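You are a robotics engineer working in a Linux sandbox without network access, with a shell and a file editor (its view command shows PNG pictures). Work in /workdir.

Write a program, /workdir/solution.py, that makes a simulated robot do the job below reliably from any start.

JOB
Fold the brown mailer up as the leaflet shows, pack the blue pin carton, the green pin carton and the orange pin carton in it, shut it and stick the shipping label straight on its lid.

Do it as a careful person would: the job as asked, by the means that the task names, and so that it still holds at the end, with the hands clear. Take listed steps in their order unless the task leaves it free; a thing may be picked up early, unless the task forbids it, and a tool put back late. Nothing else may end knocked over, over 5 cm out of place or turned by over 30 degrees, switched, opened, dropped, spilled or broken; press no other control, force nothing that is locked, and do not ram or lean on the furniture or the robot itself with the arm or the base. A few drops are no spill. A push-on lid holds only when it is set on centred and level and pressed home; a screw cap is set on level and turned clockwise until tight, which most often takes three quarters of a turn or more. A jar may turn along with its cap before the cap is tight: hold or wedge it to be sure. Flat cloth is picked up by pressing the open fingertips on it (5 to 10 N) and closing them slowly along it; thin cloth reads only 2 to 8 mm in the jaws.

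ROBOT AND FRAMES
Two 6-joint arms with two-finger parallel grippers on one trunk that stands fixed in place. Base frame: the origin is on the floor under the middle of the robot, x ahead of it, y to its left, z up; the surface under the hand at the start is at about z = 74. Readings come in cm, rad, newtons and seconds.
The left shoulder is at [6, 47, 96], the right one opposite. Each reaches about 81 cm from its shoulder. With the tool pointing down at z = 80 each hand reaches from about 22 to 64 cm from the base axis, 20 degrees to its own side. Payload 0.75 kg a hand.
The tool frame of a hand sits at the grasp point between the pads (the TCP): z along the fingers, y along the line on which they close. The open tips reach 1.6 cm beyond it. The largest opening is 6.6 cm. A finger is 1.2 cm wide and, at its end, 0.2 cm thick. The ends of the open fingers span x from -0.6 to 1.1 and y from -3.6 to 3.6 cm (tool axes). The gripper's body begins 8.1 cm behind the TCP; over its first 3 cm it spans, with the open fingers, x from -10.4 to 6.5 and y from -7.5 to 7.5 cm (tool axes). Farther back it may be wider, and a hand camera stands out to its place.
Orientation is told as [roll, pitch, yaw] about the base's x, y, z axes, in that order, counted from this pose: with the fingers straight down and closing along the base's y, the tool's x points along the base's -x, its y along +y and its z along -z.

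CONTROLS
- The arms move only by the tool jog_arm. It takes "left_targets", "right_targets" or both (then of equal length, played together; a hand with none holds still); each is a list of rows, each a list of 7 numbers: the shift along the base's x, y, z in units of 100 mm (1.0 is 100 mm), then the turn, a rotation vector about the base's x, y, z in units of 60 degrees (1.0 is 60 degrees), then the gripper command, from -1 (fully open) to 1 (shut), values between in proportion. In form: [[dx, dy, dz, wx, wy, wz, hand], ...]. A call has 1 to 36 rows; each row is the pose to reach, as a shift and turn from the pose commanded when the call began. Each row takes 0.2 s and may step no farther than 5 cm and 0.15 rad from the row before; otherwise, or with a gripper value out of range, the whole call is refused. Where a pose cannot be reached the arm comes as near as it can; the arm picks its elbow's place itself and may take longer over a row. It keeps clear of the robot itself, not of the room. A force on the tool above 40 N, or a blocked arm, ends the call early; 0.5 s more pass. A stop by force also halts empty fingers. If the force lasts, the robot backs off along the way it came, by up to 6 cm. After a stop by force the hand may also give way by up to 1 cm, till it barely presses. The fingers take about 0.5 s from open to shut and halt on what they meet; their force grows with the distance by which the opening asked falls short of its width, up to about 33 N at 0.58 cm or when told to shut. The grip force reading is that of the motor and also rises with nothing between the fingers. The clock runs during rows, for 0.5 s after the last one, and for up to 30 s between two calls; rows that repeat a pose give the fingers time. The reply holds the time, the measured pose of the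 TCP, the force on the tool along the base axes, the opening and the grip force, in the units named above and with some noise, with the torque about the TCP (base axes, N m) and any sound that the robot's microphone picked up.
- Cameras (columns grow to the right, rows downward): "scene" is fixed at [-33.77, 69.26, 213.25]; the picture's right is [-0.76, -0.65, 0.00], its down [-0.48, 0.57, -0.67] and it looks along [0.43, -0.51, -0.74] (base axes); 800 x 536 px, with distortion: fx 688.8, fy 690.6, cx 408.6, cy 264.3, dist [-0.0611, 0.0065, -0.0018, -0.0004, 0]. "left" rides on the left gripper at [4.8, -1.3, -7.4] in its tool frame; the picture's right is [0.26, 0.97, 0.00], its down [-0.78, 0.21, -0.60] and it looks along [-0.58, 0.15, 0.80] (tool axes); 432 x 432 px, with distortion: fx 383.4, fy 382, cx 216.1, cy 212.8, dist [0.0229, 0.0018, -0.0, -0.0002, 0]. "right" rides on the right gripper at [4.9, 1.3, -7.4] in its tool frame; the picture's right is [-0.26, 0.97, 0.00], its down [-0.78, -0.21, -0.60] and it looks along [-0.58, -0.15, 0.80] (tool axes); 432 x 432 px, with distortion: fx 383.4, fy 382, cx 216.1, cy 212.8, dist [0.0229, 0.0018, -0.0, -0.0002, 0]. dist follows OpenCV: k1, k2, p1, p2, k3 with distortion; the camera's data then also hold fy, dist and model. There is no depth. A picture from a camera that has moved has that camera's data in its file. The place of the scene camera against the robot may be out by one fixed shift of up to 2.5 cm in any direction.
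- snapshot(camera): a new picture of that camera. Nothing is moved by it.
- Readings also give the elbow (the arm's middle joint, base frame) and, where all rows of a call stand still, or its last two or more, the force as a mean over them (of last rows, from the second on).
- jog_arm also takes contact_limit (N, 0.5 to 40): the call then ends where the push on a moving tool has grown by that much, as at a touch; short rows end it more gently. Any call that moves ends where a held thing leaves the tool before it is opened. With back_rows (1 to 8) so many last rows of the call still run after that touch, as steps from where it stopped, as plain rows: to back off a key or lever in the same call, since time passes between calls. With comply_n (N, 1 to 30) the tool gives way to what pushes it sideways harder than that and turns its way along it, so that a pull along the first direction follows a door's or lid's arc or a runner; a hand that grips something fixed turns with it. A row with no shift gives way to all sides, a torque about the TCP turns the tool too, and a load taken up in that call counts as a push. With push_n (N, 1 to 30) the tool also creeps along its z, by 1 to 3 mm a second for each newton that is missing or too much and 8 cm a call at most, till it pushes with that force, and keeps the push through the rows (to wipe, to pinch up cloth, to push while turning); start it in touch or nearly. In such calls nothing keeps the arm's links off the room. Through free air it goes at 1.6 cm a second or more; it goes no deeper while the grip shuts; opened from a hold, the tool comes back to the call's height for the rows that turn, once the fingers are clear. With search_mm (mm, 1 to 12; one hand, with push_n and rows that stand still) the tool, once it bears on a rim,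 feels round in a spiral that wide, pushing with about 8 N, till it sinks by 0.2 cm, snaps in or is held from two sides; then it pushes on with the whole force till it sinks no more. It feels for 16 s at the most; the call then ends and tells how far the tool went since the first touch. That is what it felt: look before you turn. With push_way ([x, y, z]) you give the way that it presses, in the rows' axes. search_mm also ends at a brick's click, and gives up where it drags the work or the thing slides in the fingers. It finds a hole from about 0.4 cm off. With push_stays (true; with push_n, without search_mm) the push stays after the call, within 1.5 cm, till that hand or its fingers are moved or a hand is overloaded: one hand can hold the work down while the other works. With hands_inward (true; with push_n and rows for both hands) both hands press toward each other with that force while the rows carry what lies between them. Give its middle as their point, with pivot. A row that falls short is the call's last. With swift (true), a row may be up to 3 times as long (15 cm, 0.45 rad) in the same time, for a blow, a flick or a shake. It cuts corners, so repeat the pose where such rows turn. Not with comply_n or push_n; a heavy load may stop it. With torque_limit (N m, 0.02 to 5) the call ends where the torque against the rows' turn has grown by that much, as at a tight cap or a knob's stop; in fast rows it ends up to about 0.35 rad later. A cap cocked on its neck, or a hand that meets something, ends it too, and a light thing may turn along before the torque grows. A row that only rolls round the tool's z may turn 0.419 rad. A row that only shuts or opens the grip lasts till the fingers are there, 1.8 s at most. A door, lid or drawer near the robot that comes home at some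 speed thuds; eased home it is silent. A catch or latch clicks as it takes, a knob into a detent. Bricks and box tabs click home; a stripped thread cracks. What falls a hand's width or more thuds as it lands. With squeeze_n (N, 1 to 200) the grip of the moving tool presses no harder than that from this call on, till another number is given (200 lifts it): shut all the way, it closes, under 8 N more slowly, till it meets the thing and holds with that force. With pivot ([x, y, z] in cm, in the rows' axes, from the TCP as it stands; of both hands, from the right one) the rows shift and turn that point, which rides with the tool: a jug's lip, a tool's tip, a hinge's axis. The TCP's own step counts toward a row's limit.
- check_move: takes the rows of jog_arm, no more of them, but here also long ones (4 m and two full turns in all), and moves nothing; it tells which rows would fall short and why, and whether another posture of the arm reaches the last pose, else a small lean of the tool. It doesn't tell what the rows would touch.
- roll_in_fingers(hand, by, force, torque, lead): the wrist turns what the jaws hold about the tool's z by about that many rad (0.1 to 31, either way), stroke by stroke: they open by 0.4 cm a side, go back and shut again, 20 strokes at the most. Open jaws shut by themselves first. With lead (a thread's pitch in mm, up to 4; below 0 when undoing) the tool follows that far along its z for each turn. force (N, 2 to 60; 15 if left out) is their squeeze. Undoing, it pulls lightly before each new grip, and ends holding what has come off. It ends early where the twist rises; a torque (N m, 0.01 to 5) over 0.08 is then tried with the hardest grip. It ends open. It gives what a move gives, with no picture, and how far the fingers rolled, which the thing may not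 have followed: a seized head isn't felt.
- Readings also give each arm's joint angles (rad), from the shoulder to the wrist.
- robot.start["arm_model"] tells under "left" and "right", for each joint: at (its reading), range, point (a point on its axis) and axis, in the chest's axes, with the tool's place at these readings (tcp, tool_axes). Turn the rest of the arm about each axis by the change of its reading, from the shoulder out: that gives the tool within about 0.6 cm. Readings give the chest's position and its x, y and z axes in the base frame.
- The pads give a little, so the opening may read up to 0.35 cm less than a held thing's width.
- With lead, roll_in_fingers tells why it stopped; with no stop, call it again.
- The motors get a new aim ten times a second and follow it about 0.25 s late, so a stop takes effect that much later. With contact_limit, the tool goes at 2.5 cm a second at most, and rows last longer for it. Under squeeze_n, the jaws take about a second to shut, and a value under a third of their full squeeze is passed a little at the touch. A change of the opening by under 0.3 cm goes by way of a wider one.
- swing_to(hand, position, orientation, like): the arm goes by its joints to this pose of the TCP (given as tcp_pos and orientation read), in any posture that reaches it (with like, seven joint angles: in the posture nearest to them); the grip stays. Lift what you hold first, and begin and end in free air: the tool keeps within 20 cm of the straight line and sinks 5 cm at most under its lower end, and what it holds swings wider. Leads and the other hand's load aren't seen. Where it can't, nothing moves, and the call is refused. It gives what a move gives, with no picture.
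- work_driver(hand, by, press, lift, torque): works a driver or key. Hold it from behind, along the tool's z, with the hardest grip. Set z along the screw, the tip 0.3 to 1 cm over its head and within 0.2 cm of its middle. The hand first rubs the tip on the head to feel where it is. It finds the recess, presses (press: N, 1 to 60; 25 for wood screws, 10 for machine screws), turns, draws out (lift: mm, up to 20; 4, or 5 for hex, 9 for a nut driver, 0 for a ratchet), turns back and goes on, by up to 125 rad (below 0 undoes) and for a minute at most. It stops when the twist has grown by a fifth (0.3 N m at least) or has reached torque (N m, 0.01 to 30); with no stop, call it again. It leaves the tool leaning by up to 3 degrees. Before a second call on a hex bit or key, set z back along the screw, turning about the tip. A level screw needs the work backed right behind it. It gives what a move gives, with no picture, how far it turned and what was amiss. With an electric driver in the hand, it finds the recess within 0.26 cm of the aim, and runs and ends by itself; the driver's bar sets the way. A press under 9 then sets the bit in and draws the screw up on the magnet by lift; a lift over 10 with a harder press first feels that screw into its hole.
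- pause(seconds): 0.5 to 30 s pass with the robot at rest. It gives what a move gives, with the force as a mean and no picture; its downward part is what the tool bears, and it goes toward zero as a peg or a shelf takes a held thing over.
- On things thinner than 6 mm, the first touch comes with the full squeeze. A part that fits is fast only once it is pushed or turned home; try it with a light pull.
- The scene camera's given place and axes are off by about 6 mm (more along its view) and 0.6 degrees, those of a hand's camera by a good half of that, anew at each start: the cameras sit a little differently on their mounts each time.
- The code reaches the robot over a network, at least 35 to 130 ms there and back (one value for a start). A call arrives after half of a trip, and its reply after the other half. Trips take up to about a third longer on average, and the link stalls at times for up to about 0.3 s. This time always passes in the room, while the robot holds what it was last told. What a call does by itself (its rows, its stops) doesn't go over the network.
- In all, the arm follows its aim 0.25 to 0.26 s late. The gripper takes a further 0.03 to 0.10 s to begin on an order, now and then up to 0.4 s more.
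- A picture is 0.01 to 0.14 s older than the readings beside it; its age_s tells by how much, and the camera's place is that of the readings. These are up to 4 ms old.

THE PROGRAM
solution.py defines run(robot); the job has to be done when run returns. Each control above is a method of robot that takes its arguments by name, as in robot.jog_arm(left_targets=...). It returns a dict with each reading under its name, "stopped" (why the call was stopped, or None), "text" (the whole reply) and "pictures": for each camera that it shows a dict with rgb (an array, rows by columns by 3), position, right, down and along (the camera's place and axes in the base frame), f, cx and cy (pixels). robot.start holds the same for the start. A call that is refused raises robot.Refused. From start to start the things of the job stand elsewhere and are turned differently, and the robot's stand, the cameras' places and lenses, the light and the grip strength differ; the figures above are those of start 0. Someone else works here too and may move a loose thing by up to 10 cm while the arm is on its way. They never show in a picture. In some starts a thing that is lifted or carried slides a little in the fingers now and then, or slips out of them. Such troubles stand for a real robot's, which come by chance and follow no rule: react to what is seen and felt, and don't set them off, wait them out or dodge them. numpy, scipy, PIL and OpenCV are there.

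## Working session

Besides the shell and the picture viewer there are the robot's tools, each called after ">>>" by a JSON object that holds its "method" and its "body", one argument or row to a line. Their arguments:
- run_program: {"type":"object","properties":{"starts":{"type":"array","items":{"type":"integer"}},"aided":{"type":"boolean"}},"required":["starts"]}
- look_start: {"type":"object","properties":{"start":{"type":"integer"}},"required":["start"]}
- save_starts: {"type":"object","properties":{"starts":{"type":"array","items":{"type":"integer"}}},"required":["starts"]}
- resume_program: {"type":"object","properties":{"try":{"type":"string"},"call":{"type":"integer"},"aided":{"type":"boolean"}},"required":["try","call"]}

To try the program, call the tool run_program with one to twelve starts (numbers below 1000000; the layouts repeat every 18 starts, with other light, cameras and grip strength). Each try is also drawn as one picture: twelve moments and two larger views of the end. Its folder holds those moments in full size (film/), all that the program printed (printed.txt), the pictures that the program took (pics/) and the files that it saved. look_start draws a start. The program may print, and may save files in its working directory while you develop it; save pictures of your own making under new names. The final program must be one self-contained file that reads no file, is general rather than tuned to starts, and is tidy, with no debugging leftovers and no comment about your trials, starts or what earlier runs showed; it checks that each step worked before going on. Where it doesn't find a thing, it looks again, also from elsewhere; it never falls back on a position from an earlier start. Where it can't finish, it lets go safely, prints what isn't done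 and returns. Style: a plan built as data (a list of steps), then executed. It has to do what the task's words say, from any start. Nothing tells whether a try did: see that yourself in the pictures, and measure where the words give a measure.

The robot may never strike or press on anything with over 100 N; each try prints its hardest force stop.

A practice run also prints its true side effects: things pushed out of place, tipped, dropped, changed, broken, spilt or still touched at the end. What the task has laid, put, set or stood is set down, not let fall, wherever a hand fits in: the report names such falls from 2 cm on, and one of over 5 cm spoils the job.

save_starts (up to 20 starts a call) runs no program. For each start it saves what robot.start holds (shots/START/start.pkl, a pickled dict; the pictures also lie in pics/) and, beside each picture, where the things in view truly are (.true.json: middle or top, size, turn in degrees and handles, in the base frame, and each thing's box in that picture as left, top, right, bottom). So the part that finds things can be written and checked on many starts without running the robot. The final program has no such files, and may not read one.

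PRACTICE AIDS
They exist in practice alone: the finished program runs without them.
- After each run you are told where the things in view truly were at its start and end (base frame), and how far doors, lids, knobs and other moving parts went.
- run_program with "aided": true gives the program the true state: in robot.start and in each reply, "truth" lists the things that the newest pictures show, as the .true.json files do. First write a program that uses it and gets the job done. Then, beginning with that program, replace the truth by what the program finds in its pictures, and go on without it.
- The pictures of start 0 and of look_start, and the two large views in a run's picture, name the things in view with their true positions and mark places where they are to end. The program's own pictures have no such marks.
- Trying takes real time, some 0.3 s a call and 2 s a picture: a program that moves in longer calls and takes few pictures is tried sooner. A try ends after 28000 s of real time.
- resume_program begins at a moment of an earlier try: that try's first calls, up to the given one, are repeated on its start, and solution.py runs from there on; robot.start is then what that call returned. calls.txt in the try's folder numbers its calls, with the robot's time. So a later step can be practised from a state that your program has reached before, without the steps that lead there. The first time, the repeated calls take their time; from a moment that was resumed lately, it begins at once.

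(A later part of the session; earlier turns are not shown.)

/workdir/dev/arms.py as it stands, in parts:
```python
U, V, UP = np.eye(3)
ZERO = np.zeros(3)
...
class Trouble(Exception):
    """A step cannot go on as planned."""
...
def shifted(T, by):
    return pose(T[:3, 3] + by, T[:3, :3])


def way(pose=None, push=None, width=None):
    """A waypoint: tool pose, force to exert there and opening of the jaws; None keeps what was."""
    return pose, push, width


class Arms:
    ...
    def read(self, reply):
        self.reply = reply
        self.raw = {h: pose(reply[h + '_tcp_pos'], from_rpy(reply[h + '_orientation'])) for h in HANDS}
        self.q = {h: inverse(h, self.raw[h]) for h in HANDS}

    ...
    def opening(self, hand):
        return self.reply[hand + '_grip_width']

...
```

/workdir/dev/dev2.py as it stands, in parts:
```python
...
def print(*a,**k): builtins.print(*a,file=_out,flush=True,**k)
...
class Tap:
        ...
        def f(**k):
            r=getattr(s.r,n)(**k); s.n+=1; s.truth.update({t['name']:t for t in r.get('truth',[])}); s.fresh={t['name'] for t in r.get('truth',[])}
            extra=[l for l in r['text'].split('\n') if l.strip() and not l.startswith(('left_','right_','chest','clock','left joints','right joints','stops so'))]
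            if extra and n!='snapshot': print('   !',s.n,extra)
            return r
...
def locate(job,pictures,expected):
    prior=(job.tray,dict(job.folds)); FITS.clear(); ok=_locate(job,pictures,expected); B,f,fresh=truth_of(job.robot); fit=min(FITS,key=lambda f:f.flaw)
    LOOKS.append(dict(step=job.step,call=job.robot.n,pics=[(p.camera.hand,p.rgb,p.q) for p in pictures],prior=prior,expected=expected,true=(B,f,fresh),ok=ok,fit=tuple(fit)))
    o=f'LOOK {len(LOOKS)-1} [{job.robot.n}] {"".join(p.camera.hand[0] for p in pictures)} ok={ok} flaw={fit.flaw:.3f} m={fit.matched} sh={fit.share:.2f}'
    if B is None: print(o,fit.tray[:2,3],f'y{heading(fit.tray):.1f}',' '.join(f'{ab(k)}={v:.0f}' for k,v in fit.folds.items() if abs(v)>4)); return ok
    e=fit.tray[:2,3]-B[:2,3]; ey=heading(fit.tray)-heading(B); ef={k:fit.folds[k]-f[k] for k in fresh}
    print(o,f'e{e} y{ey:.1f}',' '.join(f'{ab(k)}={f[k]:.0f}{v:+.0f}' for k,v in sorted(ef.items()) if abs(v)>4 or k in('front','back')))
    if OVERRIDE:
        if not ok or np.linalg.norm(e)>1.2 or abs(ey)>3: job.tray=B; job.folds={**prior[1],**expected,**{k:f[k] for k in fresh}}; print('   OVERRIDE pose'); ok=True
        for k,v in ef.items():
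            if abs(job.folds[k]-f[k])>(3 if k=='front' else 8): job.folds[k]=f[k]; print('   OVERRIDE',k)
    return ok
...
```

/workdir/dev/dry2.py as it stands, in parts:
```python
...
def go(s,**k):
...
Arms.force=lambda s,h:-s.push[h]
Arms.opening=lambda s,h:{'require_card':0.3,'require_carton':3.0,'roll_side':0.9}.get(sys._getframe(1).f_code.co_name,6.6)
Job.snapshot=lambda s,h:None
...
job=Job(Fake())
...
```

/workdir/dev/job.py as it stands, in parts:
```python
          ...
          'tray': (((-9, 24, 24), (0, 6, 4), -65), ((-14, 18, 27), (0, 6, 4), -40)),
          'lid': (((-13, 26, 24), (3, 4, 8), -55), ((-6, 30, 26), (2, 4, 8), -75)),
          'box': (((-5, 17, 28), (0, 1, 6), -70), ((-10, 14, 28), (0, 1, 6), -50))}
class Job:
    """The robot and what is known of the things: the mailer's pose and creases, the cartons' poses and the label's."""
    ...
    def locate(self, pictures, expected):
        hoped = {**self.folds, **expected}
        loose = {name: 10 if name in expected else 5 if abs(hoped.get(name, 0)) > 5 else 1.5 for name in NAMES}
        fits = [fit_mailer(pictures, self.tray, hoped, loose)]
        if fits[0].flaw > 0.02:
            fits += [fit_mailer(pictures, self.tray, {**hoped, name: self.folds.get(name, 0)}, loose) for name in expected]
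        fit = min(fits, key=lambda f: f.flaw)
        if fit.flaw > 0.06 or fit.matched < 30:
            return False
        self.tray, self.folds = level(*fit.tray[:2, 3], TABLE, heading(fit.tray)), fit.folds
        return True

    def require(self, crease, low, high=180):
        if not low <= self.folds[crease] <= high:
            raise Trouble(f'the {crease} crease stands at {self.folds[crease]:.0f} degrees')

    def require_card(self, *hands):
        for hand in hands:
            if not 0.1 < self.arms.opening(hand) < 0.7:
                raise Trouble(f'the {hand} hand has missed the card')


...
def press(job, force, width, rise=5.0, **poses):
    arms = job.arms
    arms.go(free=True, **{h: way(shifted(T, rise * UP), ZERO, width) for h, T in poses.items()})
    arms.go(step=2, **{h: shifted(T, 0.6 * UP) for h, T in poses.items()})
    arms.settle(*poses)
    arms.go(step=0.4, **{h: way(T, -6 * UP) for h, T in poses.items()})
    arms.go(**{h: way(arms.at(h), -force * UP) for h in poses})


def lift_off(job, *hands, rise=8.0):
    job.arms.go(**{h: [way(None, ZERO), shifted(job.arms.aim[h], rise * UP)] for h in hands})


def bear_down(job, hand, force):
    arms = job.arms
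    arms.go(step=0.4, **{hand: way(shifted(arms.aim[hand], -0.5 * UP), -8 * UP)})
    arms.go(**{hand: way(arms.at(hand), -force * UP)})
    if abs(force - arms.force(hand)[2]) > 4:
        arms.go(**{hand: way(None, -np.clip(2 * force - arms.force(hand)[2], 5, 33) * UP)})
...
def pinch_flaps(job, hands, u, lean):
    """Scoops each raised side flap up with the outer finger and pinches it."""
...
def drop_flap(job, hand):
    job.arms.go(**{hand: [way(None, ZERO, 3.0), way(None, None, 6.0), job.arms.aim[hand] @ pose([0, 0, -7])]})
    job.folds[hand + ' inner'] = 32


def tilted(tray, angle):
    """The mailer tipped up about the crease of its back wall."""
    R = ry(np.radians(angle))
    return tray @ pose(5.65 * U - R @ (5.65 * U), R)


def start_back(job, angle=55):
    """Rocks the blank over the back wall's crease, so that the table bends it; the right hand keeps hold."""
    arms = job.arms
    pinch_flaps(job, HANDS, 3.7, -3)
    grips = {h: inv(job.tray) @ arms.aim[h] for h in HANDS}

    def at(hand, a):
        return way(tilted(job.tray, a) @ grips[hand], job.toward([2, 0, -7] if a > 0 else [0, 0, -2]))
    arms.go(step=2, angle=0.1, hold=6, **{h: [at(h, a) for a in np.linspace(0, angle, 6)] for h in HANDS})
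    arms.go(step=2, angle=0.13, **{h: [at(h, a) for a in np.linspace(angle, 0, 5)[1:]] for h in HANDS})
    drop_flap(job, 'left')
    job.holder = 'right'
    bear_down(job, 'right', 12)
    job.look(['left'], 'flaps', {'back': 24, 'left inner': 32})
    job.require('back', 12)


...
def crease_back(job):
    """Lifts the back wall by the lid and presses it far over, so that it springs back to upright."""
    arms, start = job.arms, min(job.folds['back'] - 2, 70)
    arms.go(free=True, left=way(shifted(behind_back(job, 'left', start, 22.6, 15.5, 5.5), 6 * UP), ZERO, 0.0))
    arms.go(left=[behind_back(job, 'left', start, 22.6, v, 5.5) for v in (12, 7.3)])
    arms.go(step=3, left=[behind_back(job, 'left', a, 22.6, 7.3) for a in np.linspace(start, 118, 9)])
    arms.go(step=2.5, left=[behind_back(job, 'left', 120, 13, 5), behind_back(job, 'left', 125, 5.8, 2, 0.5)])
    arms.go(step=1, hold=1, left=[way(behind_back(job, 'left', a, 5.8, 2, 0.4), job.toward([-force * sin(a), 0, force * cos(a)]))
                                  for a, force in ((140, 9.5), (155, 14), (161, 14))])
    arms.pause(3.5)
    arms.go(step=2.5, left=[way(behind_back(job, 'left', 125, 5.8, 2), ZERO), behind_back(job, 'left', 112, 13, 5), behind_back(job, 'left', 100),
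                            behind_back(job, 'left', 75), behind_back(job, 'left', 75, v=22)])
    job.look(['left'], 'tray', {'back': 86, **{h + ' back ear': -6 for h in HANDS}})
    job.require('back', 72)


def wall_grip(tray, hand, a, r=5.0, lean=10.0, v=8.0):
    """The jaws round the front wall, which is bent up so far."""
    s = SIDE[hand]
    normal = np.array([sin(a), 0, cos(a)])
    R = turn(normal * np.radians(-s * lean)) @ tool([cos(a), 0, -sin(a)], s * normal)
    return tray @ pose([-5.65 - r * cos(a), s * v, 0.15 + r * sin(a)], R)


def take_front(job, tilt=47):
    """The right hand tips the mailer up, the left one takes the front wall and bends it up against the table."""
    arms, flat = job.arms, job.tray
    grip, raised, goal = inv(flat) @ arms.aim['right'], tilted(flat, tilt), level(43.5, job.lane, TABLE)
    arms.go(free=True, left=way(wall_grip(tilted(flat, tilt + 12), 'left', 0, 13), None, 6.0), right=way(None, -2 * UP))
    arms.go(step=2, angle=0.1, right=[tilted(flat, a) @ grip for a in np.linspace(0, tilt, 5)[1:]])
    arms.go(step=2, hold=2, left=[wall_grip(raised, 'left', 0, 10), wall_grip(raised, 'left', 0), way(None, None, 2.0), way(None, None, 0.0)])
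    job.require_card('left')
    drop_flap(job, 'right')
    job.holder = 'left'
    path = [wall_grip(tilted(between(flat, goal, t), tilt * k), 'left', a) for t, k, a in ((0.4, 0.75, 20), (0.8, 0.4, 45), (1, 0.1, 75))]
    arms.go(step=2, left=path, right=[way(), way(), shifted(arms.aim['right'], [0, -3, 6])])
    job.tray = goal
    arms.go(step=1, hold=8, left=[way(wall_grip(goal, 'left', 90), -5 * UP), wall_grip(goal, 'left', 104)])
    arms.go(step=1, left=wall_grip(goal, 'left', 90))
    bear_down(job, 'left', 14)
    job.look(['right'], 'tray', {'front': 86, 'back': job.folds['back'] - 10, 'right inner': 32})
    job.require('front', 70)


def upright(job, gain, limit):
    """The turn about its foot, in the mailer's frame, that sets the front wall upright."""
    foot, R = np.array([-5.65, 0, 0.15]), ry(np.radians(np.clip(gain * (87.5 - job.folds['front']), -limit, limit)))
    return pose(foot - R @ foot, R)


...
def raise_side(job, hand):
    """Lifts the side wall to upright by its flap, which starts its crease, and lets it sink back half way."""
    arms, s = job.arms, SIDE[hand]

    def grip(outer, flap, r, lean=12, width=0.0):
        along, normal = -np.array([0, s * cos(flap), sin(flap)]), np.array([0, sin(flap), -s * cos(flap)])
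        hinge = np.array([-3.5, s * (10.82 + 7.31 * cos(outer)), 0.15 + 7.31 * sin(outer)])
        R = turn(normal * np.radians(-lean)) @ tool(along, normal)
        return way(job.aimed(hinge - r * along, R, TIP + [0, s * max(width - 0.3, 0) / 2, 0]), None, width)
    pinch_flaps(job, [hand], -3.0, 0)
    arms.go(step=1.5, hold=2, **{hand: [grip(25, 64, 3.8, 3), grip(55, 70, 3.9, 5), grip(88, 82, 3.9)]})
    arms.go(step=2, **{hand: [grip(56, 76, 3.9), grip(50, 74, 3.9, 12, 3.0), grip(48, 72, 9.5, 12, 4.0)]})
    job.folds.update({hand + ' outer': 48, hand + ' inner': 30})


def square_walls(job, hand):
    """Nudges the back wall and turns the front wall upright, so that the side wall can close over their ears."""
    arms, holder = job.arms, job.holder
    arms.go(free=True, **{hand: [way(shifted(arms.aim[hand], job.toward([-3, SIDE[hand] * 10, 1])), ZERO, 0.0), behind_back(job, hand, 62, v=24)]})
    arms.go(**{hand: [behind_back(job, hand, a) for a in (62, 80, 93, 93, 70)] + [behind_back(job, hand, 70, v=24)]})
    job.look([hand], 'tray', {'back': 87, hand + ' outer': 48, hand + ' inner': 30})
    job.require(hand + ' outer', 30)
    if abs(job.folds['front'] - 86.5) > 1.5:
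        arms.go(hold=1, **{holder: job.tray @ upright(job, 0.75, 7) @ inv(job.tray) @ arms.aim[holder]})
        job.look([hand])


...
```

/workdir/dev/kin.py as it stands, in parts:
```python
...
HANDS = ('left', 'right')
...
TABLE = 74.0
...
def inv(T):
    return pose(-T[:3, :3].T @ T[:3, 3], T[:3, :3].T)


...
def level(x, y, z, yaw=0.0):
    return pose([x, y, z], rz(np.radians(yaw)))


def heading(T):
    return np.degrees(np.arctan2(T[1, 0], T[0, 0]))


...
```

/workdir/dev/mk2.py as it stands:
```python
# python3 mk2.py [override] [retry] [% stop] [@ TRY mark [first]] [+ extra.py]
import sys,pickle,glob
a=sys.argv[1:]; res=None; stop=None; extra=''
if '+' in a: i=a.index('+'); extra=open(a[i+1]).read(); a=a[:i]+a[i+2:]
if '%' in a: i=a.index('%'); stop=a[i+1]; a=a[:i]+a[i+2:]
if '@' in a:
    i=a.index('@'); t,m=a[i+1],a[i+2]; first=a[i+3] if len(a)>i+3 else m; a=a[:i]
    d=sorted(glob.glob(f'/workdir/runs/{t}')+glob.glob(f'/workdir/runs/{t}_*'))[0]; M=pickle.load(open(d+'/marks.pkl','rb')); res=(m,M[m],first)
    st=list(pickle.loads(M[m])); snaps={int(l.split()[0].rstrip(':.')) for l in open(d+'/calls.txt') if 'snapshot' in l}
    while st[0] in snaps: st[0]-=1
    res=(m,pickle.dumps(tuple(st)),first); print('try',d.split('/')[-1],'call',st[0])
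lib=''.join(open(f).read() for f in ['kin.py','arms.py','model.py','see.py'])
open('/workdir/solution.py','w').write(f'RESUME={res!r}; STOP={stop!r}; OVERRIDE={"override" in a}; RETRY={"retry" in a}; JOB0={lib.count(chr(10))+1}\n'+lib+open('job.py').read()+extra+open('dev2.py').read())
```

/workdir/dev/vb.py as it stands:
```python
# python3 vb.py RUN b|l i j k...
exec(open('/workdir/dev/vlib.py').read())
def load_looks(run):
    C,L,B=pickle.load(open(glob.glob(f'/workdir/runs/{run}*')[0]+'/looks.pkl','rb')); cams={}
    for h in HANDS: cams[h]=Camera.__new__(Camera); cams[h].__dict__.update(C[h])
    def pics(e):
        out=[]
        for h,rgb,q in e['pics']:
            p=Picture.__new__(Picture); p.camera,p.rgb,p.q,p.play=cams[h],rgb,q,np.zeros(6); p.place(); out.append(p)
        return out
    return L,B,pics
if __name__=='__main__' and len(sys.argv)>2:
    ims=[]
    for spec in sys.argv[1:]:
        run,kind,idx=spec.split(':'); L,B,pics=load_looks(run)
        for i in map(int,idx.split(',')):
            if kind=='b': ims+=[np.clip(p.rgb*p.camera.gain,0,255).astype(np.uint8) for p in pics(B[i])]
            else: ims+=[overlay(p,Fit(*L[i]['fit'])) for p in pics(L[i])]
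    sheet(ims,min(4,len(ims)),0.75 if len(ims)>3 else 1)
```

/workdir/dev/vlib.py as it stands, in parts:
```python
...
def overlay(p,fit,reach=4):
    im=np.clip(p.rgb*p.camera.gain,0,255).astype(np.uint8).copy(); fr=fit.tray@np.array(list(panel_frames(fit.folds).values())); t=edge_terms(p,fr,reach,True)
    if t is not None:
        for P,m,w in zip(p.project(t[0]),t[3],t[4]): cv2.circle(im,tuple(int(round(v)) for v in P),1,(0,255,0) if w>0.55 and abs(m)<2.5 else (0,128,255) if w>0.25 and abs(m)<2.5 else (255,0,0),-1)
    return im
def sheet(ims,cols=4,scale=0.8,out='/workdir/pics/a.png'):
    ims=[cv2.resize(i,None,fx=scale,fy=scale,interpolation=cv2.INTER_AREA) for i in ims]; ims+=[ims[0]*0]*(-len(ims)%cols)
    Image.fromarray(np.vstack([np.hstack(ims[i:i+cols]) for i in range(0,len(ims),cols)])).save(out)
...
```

```bash
cd /workdir/runs; for d in 076*; do echo $d; sed -n '/== squeeze/,$p' $d/out.txt | grep -v '^  File\|~~\|^$' | grep 'squeeze_flaps:32[1-9]\|crease_back:39\|^[^ ]\|OVERR\|!' | cut -c1-200; done
```

```text
076_start13
== squeeze_flaps call 48 t 54.9
 .[54] squeeze_flaps:321 l: e[-0.1 -0.  -0.2] F[-2. 18. -1.] w6.6 r: e[-0.4 -0.  -0.6] F[  1. -18.  -2.] w6.61 | [31.2  9.3] y2 t0 Lt=5 Li=6 Rt=4 Ri=5
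 .[55] squeeze_flaps:324 l: e[-0.   0.1 -0.1] F[ 1. 14.  9.] w6.6 r: e[-0.3 -0.9 -1.1] F[ -0. -18.   8.] w6.6 | [31.2  9.4] y2 t0 Lt=7 Li=38 Rt=12 Ri=23
 .[56] squeeze_flaps:324 l: e[ 0.   0.4 -0.2] F[-4.  7. 13.] w6.6 r: e[-0.3 -0.3 -0.1] F[-4. -8. 16.] w6.6 | [31.2  9.4] y2 t0 Li=72 Ri=75
 .[57] squeeze_flaps:325 l: e[ 0.1 -0.   0.2] F[-1.  0. -2.] w6.55 r: e[ 0.  -0.1 -0.3] F[-0.  0. -2.] w6.6 | [31.3  9.9] y2 t0 Li=34 Ri=35
LOOK 2 [60] lr ok=True flaw=0.014 m=354 sh=0.92 e[0.17 0.03] y-0.3 
== start_back call 60 t 72.4
LOOK 3 [69] l ok=True flaw=0.014 m=126 sh=0.88 e[0.16 0.  ] y0.2 back=20+0
== crease_back call 69 t 90.5
 .[74] crease_back:390 l: e[ 0.8 -0.   1.1] F[ 4.  5. 28.] w0.0 r: e[-0.1 -0.  -0.1] F[1. 1. 9.] w0.2 | [30.4  9.6] y4 t0 back=143 Li~33 Lbe=-10 Ri=62 Rbe=-10
 .[76] crease_back:393 l: e[ 0.1 -0.1 -0.1] F[-2. -1.  1.] w0.0 r: e[-0.1 -0.  -0.1] F[ 1. -0.  9.] w0.2 | [30.3  9.6] y4 t0 back=84 Li=32 Lbe=-13 Ri=62 Rbe=-13
LOOK 4 [78] l ok=True flaw=0.016 m=106 sh=0.83 e[0.29 0.03] y0.1 
== take_front call 78 t 116.6
FAIL TRY and p[0] not in(make_room,pack_carton): p[0](job,*p[1:])
<run_path>.Trouble: the left hand has missed the card
== fail call 81 t 125.0
076_start3
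== squeeze_flaps call 87 t 105.9
 .[92] squeeze_flaps:321 l: e[-0.  -0.1 -0. ] F[-1. 18. -0.] w6.61 r: e[-0.3 -0.  -0.6] F[  0. -17.  -2.] w6.59 | [32.1  6.6] y1 t0 Lt=6 Li=7 Ro=4
 .[93] squeeze_flaps:324 l: e[-0.   0.  -0.1] F[ 0. 13.  8.] w6.59 r: e[-0.3 -0.7 -1. ] F[  1. -17.   7.] w6.59 | [32.1  6.6] y1 t0 Lt=8 Li=36 Rt=12 Ri=25
 .[94] squeeze_flaps:324 l: e[ 0.   0.5 -0.2] F[-2.  7. 11.] w6.59 r: e[-0.3 -0.4 -0.3] F[-4. -9. 16.] w6.59 | [32.1  6.6] y1 t0 Lt=3 Li=68 Ri=74
 .[95] squeeze_flaps:325 l: e[ 0.1 -0.   0.1] F[-0. -0. -4.] w6.58 r: e[ 0.   0.  -0.3] F[ 0.  1. -3.] w6.57 | [32.2  7.3] y1 t0 Li=31 Ri=34
LOOK 3 [98] lr ok=True flaw=0.022 m=365 sh=0.94 e[ 0.15 -0.04] y-0.7 
== start_back call 98 t 122.5
LOOK 4 [108] l ok=True flaw=0.010 m=131 sh=0.83 e[ 0.17 -0.07] y-1.0 back=19+0 Ri=58+6 Rt=5-5
== crease_back call 108 t 141.1
 .[113] crease_back:390 l: e[ 0.5 -0.   1.1] F[ 4.  5. 24.] w0.0 r: e[-0.3  0.2  0. ] F[-0.  1.  3.] w0.2 | [31.1  7. ] y4 t0 back=142 tuck~2 Li~31 Lbe=-8 Rt=2 Ri=60 Rbe=-9
 .[115] crease_back:393 l: e[ 0.3 -0.  -0.1] F[ 2. -0. -2.] w0.0 r: e[-0.3  0.3  0. ] F[-0.  1.  4.] w0.2 | [31.4  7.2] y3 t0 back=82 tuck~2 Li=30 Lbe=-11 Rt=3 Ri=60 Rbe=-11
LOOK 5 [117] l ok=True flaw=0.009 m=100 sh=0.89 e[ 0.2  -0.03] y-1.3 
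== take_front call 117 t 167.1
LOOK 6 [128] r ok=True flaw=0.005 m=179 sh=0.96 e[ 0.15 -0.1 ] y-1.2 back=70+0 front=89-1
== shift_tray_42_None_25 call 128 t 189.3
LOOK 7 [133] r ok=True flaw=0.005 m=179 sh=0.97 e[ 0.13 -0.01] y-0.8 back=70+0 front=88-1
== fold_ear_right_back call 133 t 194.4
LOOK 8 [140] r ok=True flaw=0.005 m=140 sh=0.95 e[ 0.07 -0.04] y-0.7 back=65+0 front=88-2
== fold_ear_right_front call 140 t 217.2
LOOK 9 [147] r ok=True flaw=0.004 m=135 sh=0.98 e[ 0.1 -0.1] y-1.0 back=65-0 front=88-6
   OVERRIDE front
== raise_side_right call 147 t 236.8
== square_walls_right call 151 t 247.3
LOOK 10 [155] r ok=False flaw=0.100 m=146 sh=0.69 e[ 0.23 -0.  ] y-0.4 back=83-1 front=88+0 Ri=23+13
   OVERRIDE pose
== roll_side_right call 155 t 257.2
== lock_side_right call 164 t 276.3
076_start7
== squeeze_flaps call 66 t 73.8
 .[72] squeeze_flaps:321 l: e[-0.3 -0.2 -0.2] F[-0. 19. -0.] w6.59 r: e[-0.2  0.  -0.1] F[  0. -18.  -1.] w6.61 | [32.4  0.7] y1 t0 Lt=6 Li=7 Rt=6 Ri=7
 .[73] squeeze_flaps:324 l: e[-0.3  0.1 -0.3] F[-1. 14.  8.] w6.59 r: e[-0.2 -0.3 -0.3] F[  1. -12.   7.] w6.59 | [32.4  0.7] y1 t0 Lt=8 Li=36 Rt=10 Ri=34
 .[74] squeeze_flaps:324 l: e[-0.2  0.3 -0.3] F[-3.  7. 12.] w6.59 r: e[-0.2 -0.7 -0.4] F[-3. -8. 12.] w6.59 | [32.4  0.7] y1 t0 Li=73 Rt=3 Ri=69
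 .[75] squeeze_flaps:325 l: e[-0.   0.1 -0.1] F[-1.  0. -2.] w6.55 r: e[ 0.2 -0.2 -0.1] F[ 1. -1. -3.] w6.59 | [32.4  0.7] y1 t0 Li=34 Ri=32
LOOK 2 [78] lr ok=True flaw=0.018 m=369 sh=0.92 e[0.39 0.05] y-0.2 
== start_back call 78 t 90.3
LOOK 3 [87] l ok=True flaw=0.016 m=139 sh=0.86 e[0.29 0.1 ] y-0.1 back=19+1 Ri=57+6
== crease_back call 87 t 107.6
 .[92] crease_back:390 l: e[0.7 0.2 0.9] F[ 4.  5. 25.] w0.0 r: e[-0.1 -0.1 -0.1] F[0. 0. 8.] w0.29 | [31.2  0.5] y4 t0 back=142 Li~34 Lbe=-8 Ri=58 Rbe=-8
 .[94] crease_back:393 l: e[0.3 0.2 0. ] F[ 4. -0. -2.] w0.0 r: e[-0.1 -0.1 -0.1] F[ 0. -2.  9.] w0.29 | [31.2  0.5] y4 t0 back=82 Li=33 Lbe=-10 Ri=57 Rbe=-10
LOOK 4 [96] l ok=True flaw=0.017 m=120 sh=0.88 e[0.36 0.1 ] y-0.0 Ri=57+5
== take_front call 96 t 133.3
LOOK 5 [107] r ok=True flaw=0.007 m=130 sh=0.93 e[0.3  0.13] y0.3 back=69+1 front=88-0
== shift_tray_42_None_25 call 107 t 155.4
LOOK 6 [112] r ok=True flaw=0.007 m=175 sh=0.95 e[0.34 0.11] y0.5 back=69+1 front=87-1
== fold_ear_right_back call 112 t 160.3
LOOK 7 [119] r ok=True flaw=0.007 m=135 sh=0.96 e[0.27 0.04] y0.0 back=68+0 front=86-2
== fold_ear_right_front call 119 t 182.8
LOOK 8 [126] r ok=True flaw=0.006 m=139 sh=0.94 e[0.25 0.02] y0.1 back=68+0 front=86-4
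   OVERRIDE front
== raise_side_right call 126 t 202.4
== square_walls_right call 130 t 213.1
LOOK 9 [134] r ok=False flaw=0.130 m=128 sh=0.72 e[0.33 0.04] y0.3 back=83+1 front=86-4 Ri=24+10
   OVERRIDE pose
== roll_side_right call 134 t 222.8
== lock_side_right call 143 t 239.4
```

```bash
cd /workdir/runs; sed -n '/== take_front/,/FAIL/p' 076_start13/out.txt | cut -c1-200; sed -n '/== take_front/,/LOOK/p' 076_start3/out.txt | cut -c1-200;  sed -n '/== raise_side/,$p' 076_start7/out.txt | cut -c1-230; cd ../dev; python3 vb.py 076_start7:l:8,9 076_start3:l:9,10
```

```text
== take_front call 78 t 116.6
 .[79] take_front:411 l: e[-0.1 -0.1 -0.2] F[-0.  2. -0.] w6.0 r: e[-0.1  0.1  0. ] F[-2.  1. -0.] w0.2 | [30.5  9.7] y4 t0 back=83 Li~32 Lbe~-13 Rt=3 Ri=60 Rbe=-13
 .[80] take_front:412 r: e[-0.2  0.2  0.2] F[-5. -3.  5.] w0.2 | [35.2 10.4] y-4 t33 back=75 Li~32 Lbe~-13 Rt=5 Ri=64 Rbe=-6
 .[81] take_front:413 l: e[-0.2  0.1 -0.2] F[-1.  1.  1.] w0.0 r: e[-0.1  0.2  0.2] F[-2. -1.  5.] w0.2 | [35.5 10.4] y-5 t34 back~75 Li~32 Lbe~-13 Rt=5 Ri=64 Rbe=-5
FAIL TRY and p[0] not in(make_room,pack_carton): p[0](job,*p[1:])
== take_front call 117 t 167.1
 .[118] take_front:411 l: e[ 0.2 -0.2  0.1] F[-1.  3. -0.] w5.96 r: e[-0.2  0.2  0. ] F[-2. -1.  2.] w0.2 | [31.5  7.1] y2 t1 back=82 Li~30 Lbe~-11 Rt=3 Ri=60 Rbe=-11
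 .[119] take_front:412 r: e[0.  0.3 0.3] F[-4. -2.  5.] w0.2 | [34.   7.3] y1 t48 back=71 Li~30 Lbe~-11 Rt=3 Ri=60 Rbe=-3
 .[120] take_front:413 l: e[ 0.2 -0.2  0.3] F[-1. -1.  6.] w0.2 r: e[-0.   0.2  0.3] F[-5. -2.  4.] w0.2 | [33.7  7.2] y2 t47 back~71 Li~30 Lbe~-11 Rt=4 Ri=59 Rbe=-3
 .[121] drop_flap:348 r: e[ 0.1 -0.  -0.1] F[-4. -3.  1.] w5.99 | [33.7  7.3] y3 t46 back~71 Li=30 Lbe~-11 Ri=35 Rbe=-4
 .[122] take_front:418 l: e[ 0.1 -0.2  0.4] F[-3.  3.  2.] w0.21 r: e[ 0.  -0.  -0.5] F[ 6.  3. -2.] w5.99 | [43.7  7.2] y0 t5 front=72 back=69 Li=30 Lbe=-7 Ri=35 Rbe~-4
 .[123] take_front:420 l: e[ 0.3 -0.2  0.4] F[-2.  1.  8.] w0.2 | [43.6  7.2] y0 t0 front=102 back=69 Li=30 Lbe=-7 Ri=35 Rbe~-4
 .[124] take_front:421 l: e[ 0.3 -0.2  0.4] F[ 3. -2.  5.] w0.2 | [43.7  7.3] y1 t0 front=89 back=70 Li=30 Lbe=-7 Ri=35 Rbe~-4
 .[125] bear_down:112 l: e[ 0.3 -0.2  0.9] F[-2.  4. 23.] w0.18 | [43.7  7.3] y1 t0 front=89 back=70 Li=30 Lbe=-7 Ri=35 Rbe~-4
 .[126] bear_down:113 l: e[-0. -0.  0.] F[ 0.  0. 18.] w0.18 | [43.7  7.3] y1 t0 front=89 back=70 Li=30 Lbe=-7 Ri=35 Rbe~-4
LOOK 6 [128] r ok=True flaw=0.005 m=179 sh=0.96 e[ 0.15 -0.1 ] y-1.2 back=70+0 front=89-1
== raise_side_right call 126 t 202.4
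 .[127] pinch_flaps:341 l: e[-0.1  0.  -0.1] F[ 0. -0. 23.] w0.23 r: e[ 0.2 -0.1 -0.1] F[1. 0. 2.] w6.59 | [42.3  1.6] y1 t0 front=86 back=68 Li~33 Lbe=-7 Ri=32 Rfe=85 Rbe~87
 .[128] pinch_flaps:342 l: e[-0.1 -0.  -0.1] F[ 0. -0. 22.] w0.23 r: e[-0.   0.2 -0.1] F[-4. -2.  1.] w0.21 | [42.2  1.6] y1 t0 front=86 back~68 Li~33 Lbe=-7 Ro=2 Rt=7 Ri=53 Rfe=85 Rbe=87
 .[129] raise_side:498 l: e[-0.1 -0.  -0.1] F[ 1. -0. 22.] w0.23 r: e[-0.2 -0.3 -0.6] F[-3. -6. -3.] w0.21 | [42.3  1.6] y1 t3 front=88 back~68 Li~33 Lbe~-7 Ro=83 Rt=-4 Ri=4 Rfe=89 Rbe=87
 .[130] raise_side:499 l: e[-0.1 -0.  -0.1] F[ 0. -1. 22.] w0.23 r: e[ 0.  -0.2 -0.2] F[ 2.  3. -1.] w3.95 | [42.3  1.6] y1 t0 front=85 back=69 Li~33 Lbe=-7 Ro=38 Ri=24 Rfe=85 Rbe~87
== square_walls_right call 130 t 213.1
 .[131] square_walls:506 l: e[-0.1 -0.  -0.1] F[ 1. -1. 22.] w0.23 r: e[ 0.1 -0.1 -0.2] F[-4. -1.  1.] w0.0 | [42.3  1.6] y1 t0 front=86 back=69 Li=33 Lbe=-7 Ro~38 Ri~24 Rfe=85 Rbe~87
 .[132] square_walls:507 l: e[-0.1 -0.  -0.1] F[-0.  0. 23.] w0.23 r: e[-0.  -0.5 -0.2] F[ 6.  0. -2.] w0.0 | [42.3  1.6] y1 t0 front=86 back=83 Li=33 Lbe=-7 Ro~38 Ri~24 Rfe~85 Rbe~87
LOOK 9 [134] r ok=False flaw=0.130 m=128 sh=0.72 e[0.33 0.04] y0.3 back=83+1 front=86-4 Ri=24+10
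   OVERRIDE pose
== roll_side_right call 134 t 222.8
 .[135] roll_side:542 l: e[-0.1 -0.  -0.1] F[ 1. -0. 23.] w0.23 r: e[ 0.1 -0.  -0.1] F[ 3.  1. -1.] w0.99 | [42.3  1.6] y1 t0 front=86 back=83 Li~33 Lbe=-7 Ro=38 Ri=24 Rfe~85 Rbe~87
 .[136] roll_side:543 l: e[-0.1  0.  -0.1] F[ 2. -2. 22.] w0.23 r: e[-0.2 -0.3 -0.2] F[-0. -1. -2.] w6.57 | [42.3  1.6] y1 t0 front=86 back~83 Li~33 Lbe~-7 Ro=89 Ri=24 Rfe=89 Rbe=89
 .[137] roll_side:545 l: e[-0.1  0.  -0.1] F[ 0. -1. 21.] w0.23 r: e[ 0.2 -0.5  0. ] F[-3. -5.  2.] w5.73 | [42.3  1.6] y1 t0 front=85 back~83 Li~33 Lbe~-7 Ro=90 Rt=10 Ri=52 Rfe=92 Rbe=91
 .[138] roll_side:545 l: e[-0.1  0.  -0.1] F[ 0. -1. 21.] w0.23 r: e[0.2 0.  0.1] F[-2. -4.  3.] w5.4 | [42.3  1.6] y1 t0 front=85 back~83 Li~33 Lbe~-7 Ro=90 Rt=13 Ri=83 Rfe=90 Rbe=90
 .[139] roll_side:545 l: e[-0.1 -0.  -0.1] F[ 0. -0. 23.] w0.23 r: e[-0.   0.2  0.1] F[-3. -4.  4.] w3.65 | [42.3  1.6] y1 t0 front=85 back=82 Li~33 Lbe~-7 Ro=90 Rt=10 Ri=122 Rfe=90 Rbe=90
 .[140] roll_side:545 l: e[-0.   0.  -0.1] F[ 1. -1. 20.] w0.23 r: e[-0.4  0.4  0.1] F[-4. -4.  3.] w2.1 | [42.4  1.7] y2 t0 front=85 back=82 Li~33 Lbe~-7 Ro=90 Rt=22 Ri=132 Rfe=90 Rbe=90
 .[141] roll_side:547 l: e[-0.   0.  -0.1] F[-0. -2. 21.] w0.23 r: e[-1.2  0.4 -0.7] F[-5. -4.  2.] w1.47 | [42.4  1.7] y2 t0 front=85 back=82 Li~33 Lbe~-7 Ro=90 Rt=37 Ri=128 Rfe=90 Rbe=90
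 .[142] roll_side:548 l: e[ 0.   0.  -0.1] F[ 1. -2. 19.] w0.23 r: e[-1.4  0.2 -0.7] F[-9. -6. 28.] w0.82 | [42.5  1.7] y2 t0 front=85 back=82 Li~33 Lbe~-7 Ro=90 Rt=60 Ri=120 Rfe=90 Rbe=90
 .[143] roll_side:551 l: e[-0.   0.  -0.1] F[ 0.  0. 21.] w0.25 r: e[-0.7  0.6 -0.3] F[ 3.  8. -4.] w2.52 | [42.6  1.8] y2 t0 front=85 back=82 Li~33 Lbe~-7 Ro=90 Rt=50 Ri=123 Rfe=90 Rbe=90
== lock_side_right call 143 t 239.4
```

View /workdir/pics/a.png

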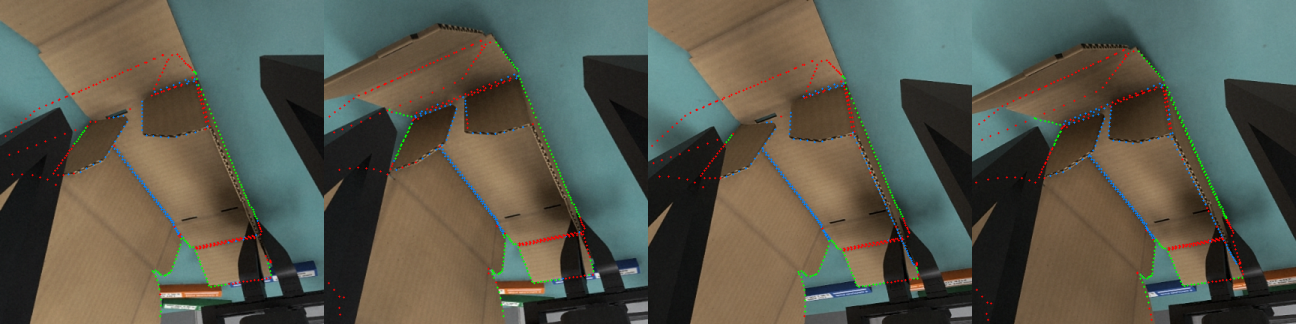

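```bash
cd /workdir/dev; sed -i 's/ok=ok,fit=tuple(fit)))/ok=ok,fit=tuple(fit._replace(folds=dict(fit.folds)))))/' dev2.py; cat > v5.py <<'EOF'
# python3 v5.py [-p] RUN[:i,j]...   refits logged looks
exec(open('/workdir/dev/vb.py').read().split("if __name__")[0]); exec(open('/workdir/dev/job.py').read())
ab=lambda k:k if ' ' not in k else k[0].upper()+''.join(w[0] for w in k.split()[1:])
_fit=fit_mailer; FITS=[]
def fit_mailer(*a,**k): FITS.append(_fit(*a,**k)); return FITS[-1]
ims=[]; show='-p' in sys.argv; steps=[a[1:] for a in sys.argv if a[0]=='+']
for spec in [a for a in sys.argv[1:] if a[0] not in '-+']:
    run,_,idx=spec.partition(':'); L,B,pics=load_looks(run)
    for i in (map(int,idx.split(',')) if idx else range(len(L))):
        e=L[i]
        if steps and not any(s in e['step'] for s in steps): continue
        P=pics(e); job=Job.__new__(Job); job.tray,job.folds=e['prior'][0],dict(e['prior'][1]); FITS.clear(); t=time.time()
        ok=job.locate(P,e['expected']); fit=min(FITS,key=lambda f:f.flaw); Bt,f,fresh=e['true']
        o=f'{run} {i} {e["step"]} n={len(FITS)} {time.time()-t:.1f}s ok={ok} flaw={fit.flaw:.3f} m={fit.matched} sh={fit.share:.2f}'
        if Bt is None: print(o,' '.join(f'{ab(k)}={v:.0f}' for k,v in fit.folds.items() if abs(v)>4))
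        else: print(o,fit.tray[:2,3]-Bt[:2,3],f'y{heading(fit.tray)-heading(Bt):.1f}',' '.join(f'{ab(k)}={f[k]:.0f}{fit.folds[k]-f[k]:+.0f}({fit.spread[k]:.1f})' for k in sorted(fresh) if abs(fit.folds[k]-f[k])>4 or k in('front','back') and f[k]>5))
        if show: ims+=[overlay(p,fit) for p in P]
if show: sheet(ims,min(3,len(ims)),1.25 if len(ims)<4 else 1)
EOF
python3 v5.py -p 076_start7:8,9 076_start3:10
```

```text
076_start7 8 fold_ear_right_front n=1 0.1s ok=True flaw=0.006 m=139 sh=0.94 [0.25 0.02] y0.1 back=68+0(1.1) front=86-4(0.9)
076_start7 9 square_walls_right n=4 0.2s ok=False flaw=0.130 m=128 sh=0.72 [0.33 0.04] y0.3 back=83+1(1.0) front=86-4(1.0) Ri=24+10(5.2)
076_start3 10 square_walls_right n=4 0.2s ok=False flaw=0.100 m=146 sh=0.69 [ 0.23 -0.  ] y-0.4 back=83-1(1.6) front=88+0(0.8) Ri=23+13(4.1)
```

View /workdir/pics/a.png

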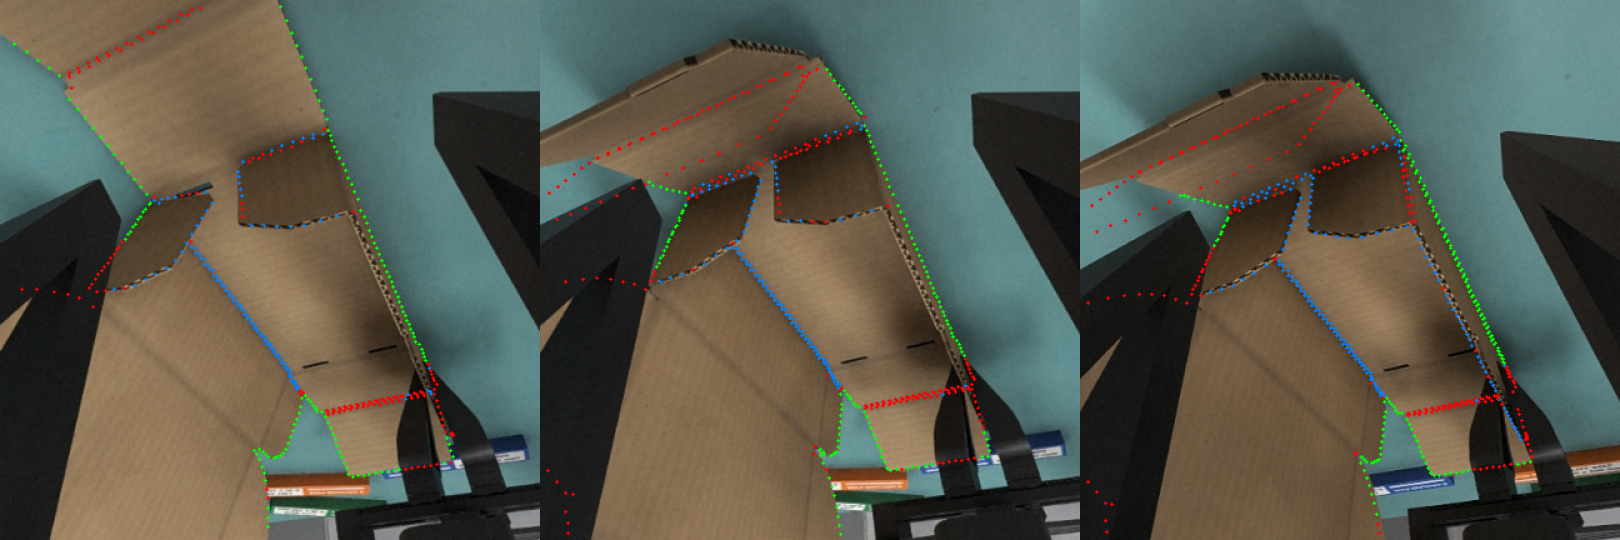

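```bash
cd /workdir/dev; cat > /tmp/ed.py <<'EOF'
s=open('job.py').read()
s=s.replace("""            fits += [fit_mailer(pictures, self.tray, {**hoped, name: self.folds.get(name, 0)}, loose) for name in expected]
""","""            fits += [fit_mailer(pictures, self.tray, hoped, {name: 2 * doubt for name, doubt in loose.items()}, (56, 44, 32, 24, 16, 10, 6, 4, 3))]
            fits += [fit_mailer(pictures, self.tray, {**hoped, name: self.folds.get(name, 0)}, loose) for name in expected]
""")
s=s.replace("          'lid': (((","          'walls': (((0, 26, 26), (-3, 6, 4), -85), ((-9, 24, 24), (0, 6, 4), -65)),\n          'lid': (((")
s=s.replace("job.folds.update({hand + ' outer': 48, hand + ' inner': 30})","job.folds.update({hand + ' outer': 39, hand + ' inner': 24})")
s=s.replace("job.look([hand], 'tray', {'back': 87, hand + ' outer': 48, hand + ' inner': 30})","job.look([hand], 'walls', {'back': 85, hand + ' outer': 39, hand + ' inner': 24})")
s=s.replace("job.require(hand + ' outer', 30)","job.require(hand + ' outer', 25)").replace("(62, 80, 93, 93, 70)","(62, 80, 97, 97, 70)")
s=s.replace("""@ arms.aim[holder]})
        job.look([hand])""","""@ arms.aim[holder]})
        job.look([hand], 'walls')""")
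a=s.index('    arms, flat = job.arms, job.tray\n    grip, raised'); b=s.index("    drop_flap(job, 'right')\n    job.holder = 'left'")
s=s[:a]+'''    arms = job.arms
    if job.holder is None:
        job.look(HANDS)
        pinch_flaps(job, ['right'], 3.7, -3)
    flat, goal = job.tray, level(43.5, job.lane, TABLE)
    grip, raised = inv(flat) @ arms.aim['right'], tilted(flat, tilt)
    rocking = [shifted(tilted(flat, a) @ grip, 0.4 * UP) for a in np.linspace(0, tilt, 5)]
    arms.go(free=True, left=way(wall_grip(tilted(flat, tilt + 12), 'left', 0, 13), None, 6.6), right=way(None, ZERO))
    arms.go(step=2, angle=0.1, right=rocking)
    arms.go(step=2, hold=2, left=[wall_grip(raised, 'left', 0, 10), wall_grip(raised, 'left', 0), way(None, None, 2.0), way(None, None, 0.0)])
    if not job.has_card('left'):
        arms.go(left=[way(None, None, 4.0), wall_grip(tilted(flat, tilt + 12), 'left', 0, 13)])
        arms.go(right=rocking[::-1])
        drop_flap(job, 'right')
        job.holder = None
        raise Trouble('the left hand has missed the front wall')
'''+s[b:]
s=s.replace("""    def require_card(self, *hands):
        for hand in hands:
            if not 0.1 < self.arms.opening(hand) < 0.7:
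""","""    def has_card(self, hand):
        return 0.1 < self.arms.opening(hand) < 0.7

    def require_card(self, *hands):
        for hand in hands:
            if not self.has_card(hand):
""")
s=s.replace("job.look(['right'], 'tray', {'front': 86, 'back': job.folds['back'] - 10, 'right inner': 32})","job.look(['right'], 'tray', {'front': 87, 'back': job.folds['back'] - 12, 'right inner': 32})")
s=s.replace("{'back': 24, 'left inner': 32}","{'back': 21, 'left inner': 32}").replace("{'back': 86, **{h + ' back ear': -6","{'back': 83, **{h + ' back ear': -9")
s=s.replace("(87.5 - job.folds['front'])","(86 - job.folds['front'])").replace("abs(job.folds['front'] - 86.5) > 1.5","abs(job.folds['front'] - 85.5) > 2")
open('job.py','w').write(s)
s=open('dry2.py').read()
s=s.replace("'require_card':0.3","'has_card':0.3")
open('dry2.py','w').write(s)
EOF
python3 /tmp/ed.py; python3 dry2.py 7 v | sed -n '/square_walls/,/roll_side/p' | cut -c1-200; python3 dry2.py 2
cat > lg.py <<'EOF'
# python3 lg.py RUN [fromstep] : compact logs
import sys,glob,re
for d in sorted(glob.glob(f'/workdir/runs/{sys.argv[1]}*')):
    L=open(d+'/out.txt').read().split('\n'); print('#####',d.split('/')[-1]); step=''; last=''; on=len(sys.argv)<3; look=''
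    for l in L:
        if l.startswith('=='): step=l.split()[1]; last=l; on=on or step==sys.argv[2]; continue
        if not on or not l.strip() or l.startswith((' .','  File','    ','lane','FAIL')): continue
        if l.startswith('LOOK'):
            look=l
            if 'ok=True' in l and float(re.search(r'flaw=(\S+)',l).group(1))<0.035: continue
            look=''
        if l.startswith(('BLOCK','HOVER')) and 'None' not in l.split('(')[0]: continue
        if 'OVERRIDE' in l:
            if look: print(step,look[:190]); look=''
            continue
        print(step,l.strip()[:190])
    print(last)
EOF
python3 mk2.py override retry
```

```text
== square_walls ('right',) 187 # 83
== roll_side ('right',) 196 # 86
== square_walls ('left',) 300 # 132
== roll_side ('left',) 309 # 135
start 2 lane 12.0 raw 13 edge 71
  park [('orange', array([34., 46.]), 0), ('green', array([54., 44.]), 0)] 0.3
  #41 start_back/start_back:371 n=17: [r lim 0.0 [0.5 1.1 0.9 0.8 1.7 0.6]@16]
  #68 fold_ear/fold_ear:494 n=16: [r feeder 0.5 stub@15]
  #69 fold_ear/fold_ear:495 n=3: [r lim 0.0 [0.5 1.2 0.8 1.  1.1 1.8]@2]
  #70 fold_ear/fold_ear:496 n=35: [r lim 0.0 [0.5 1.2 0.9 1.  1.1 1.8]@0]
end 545
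```

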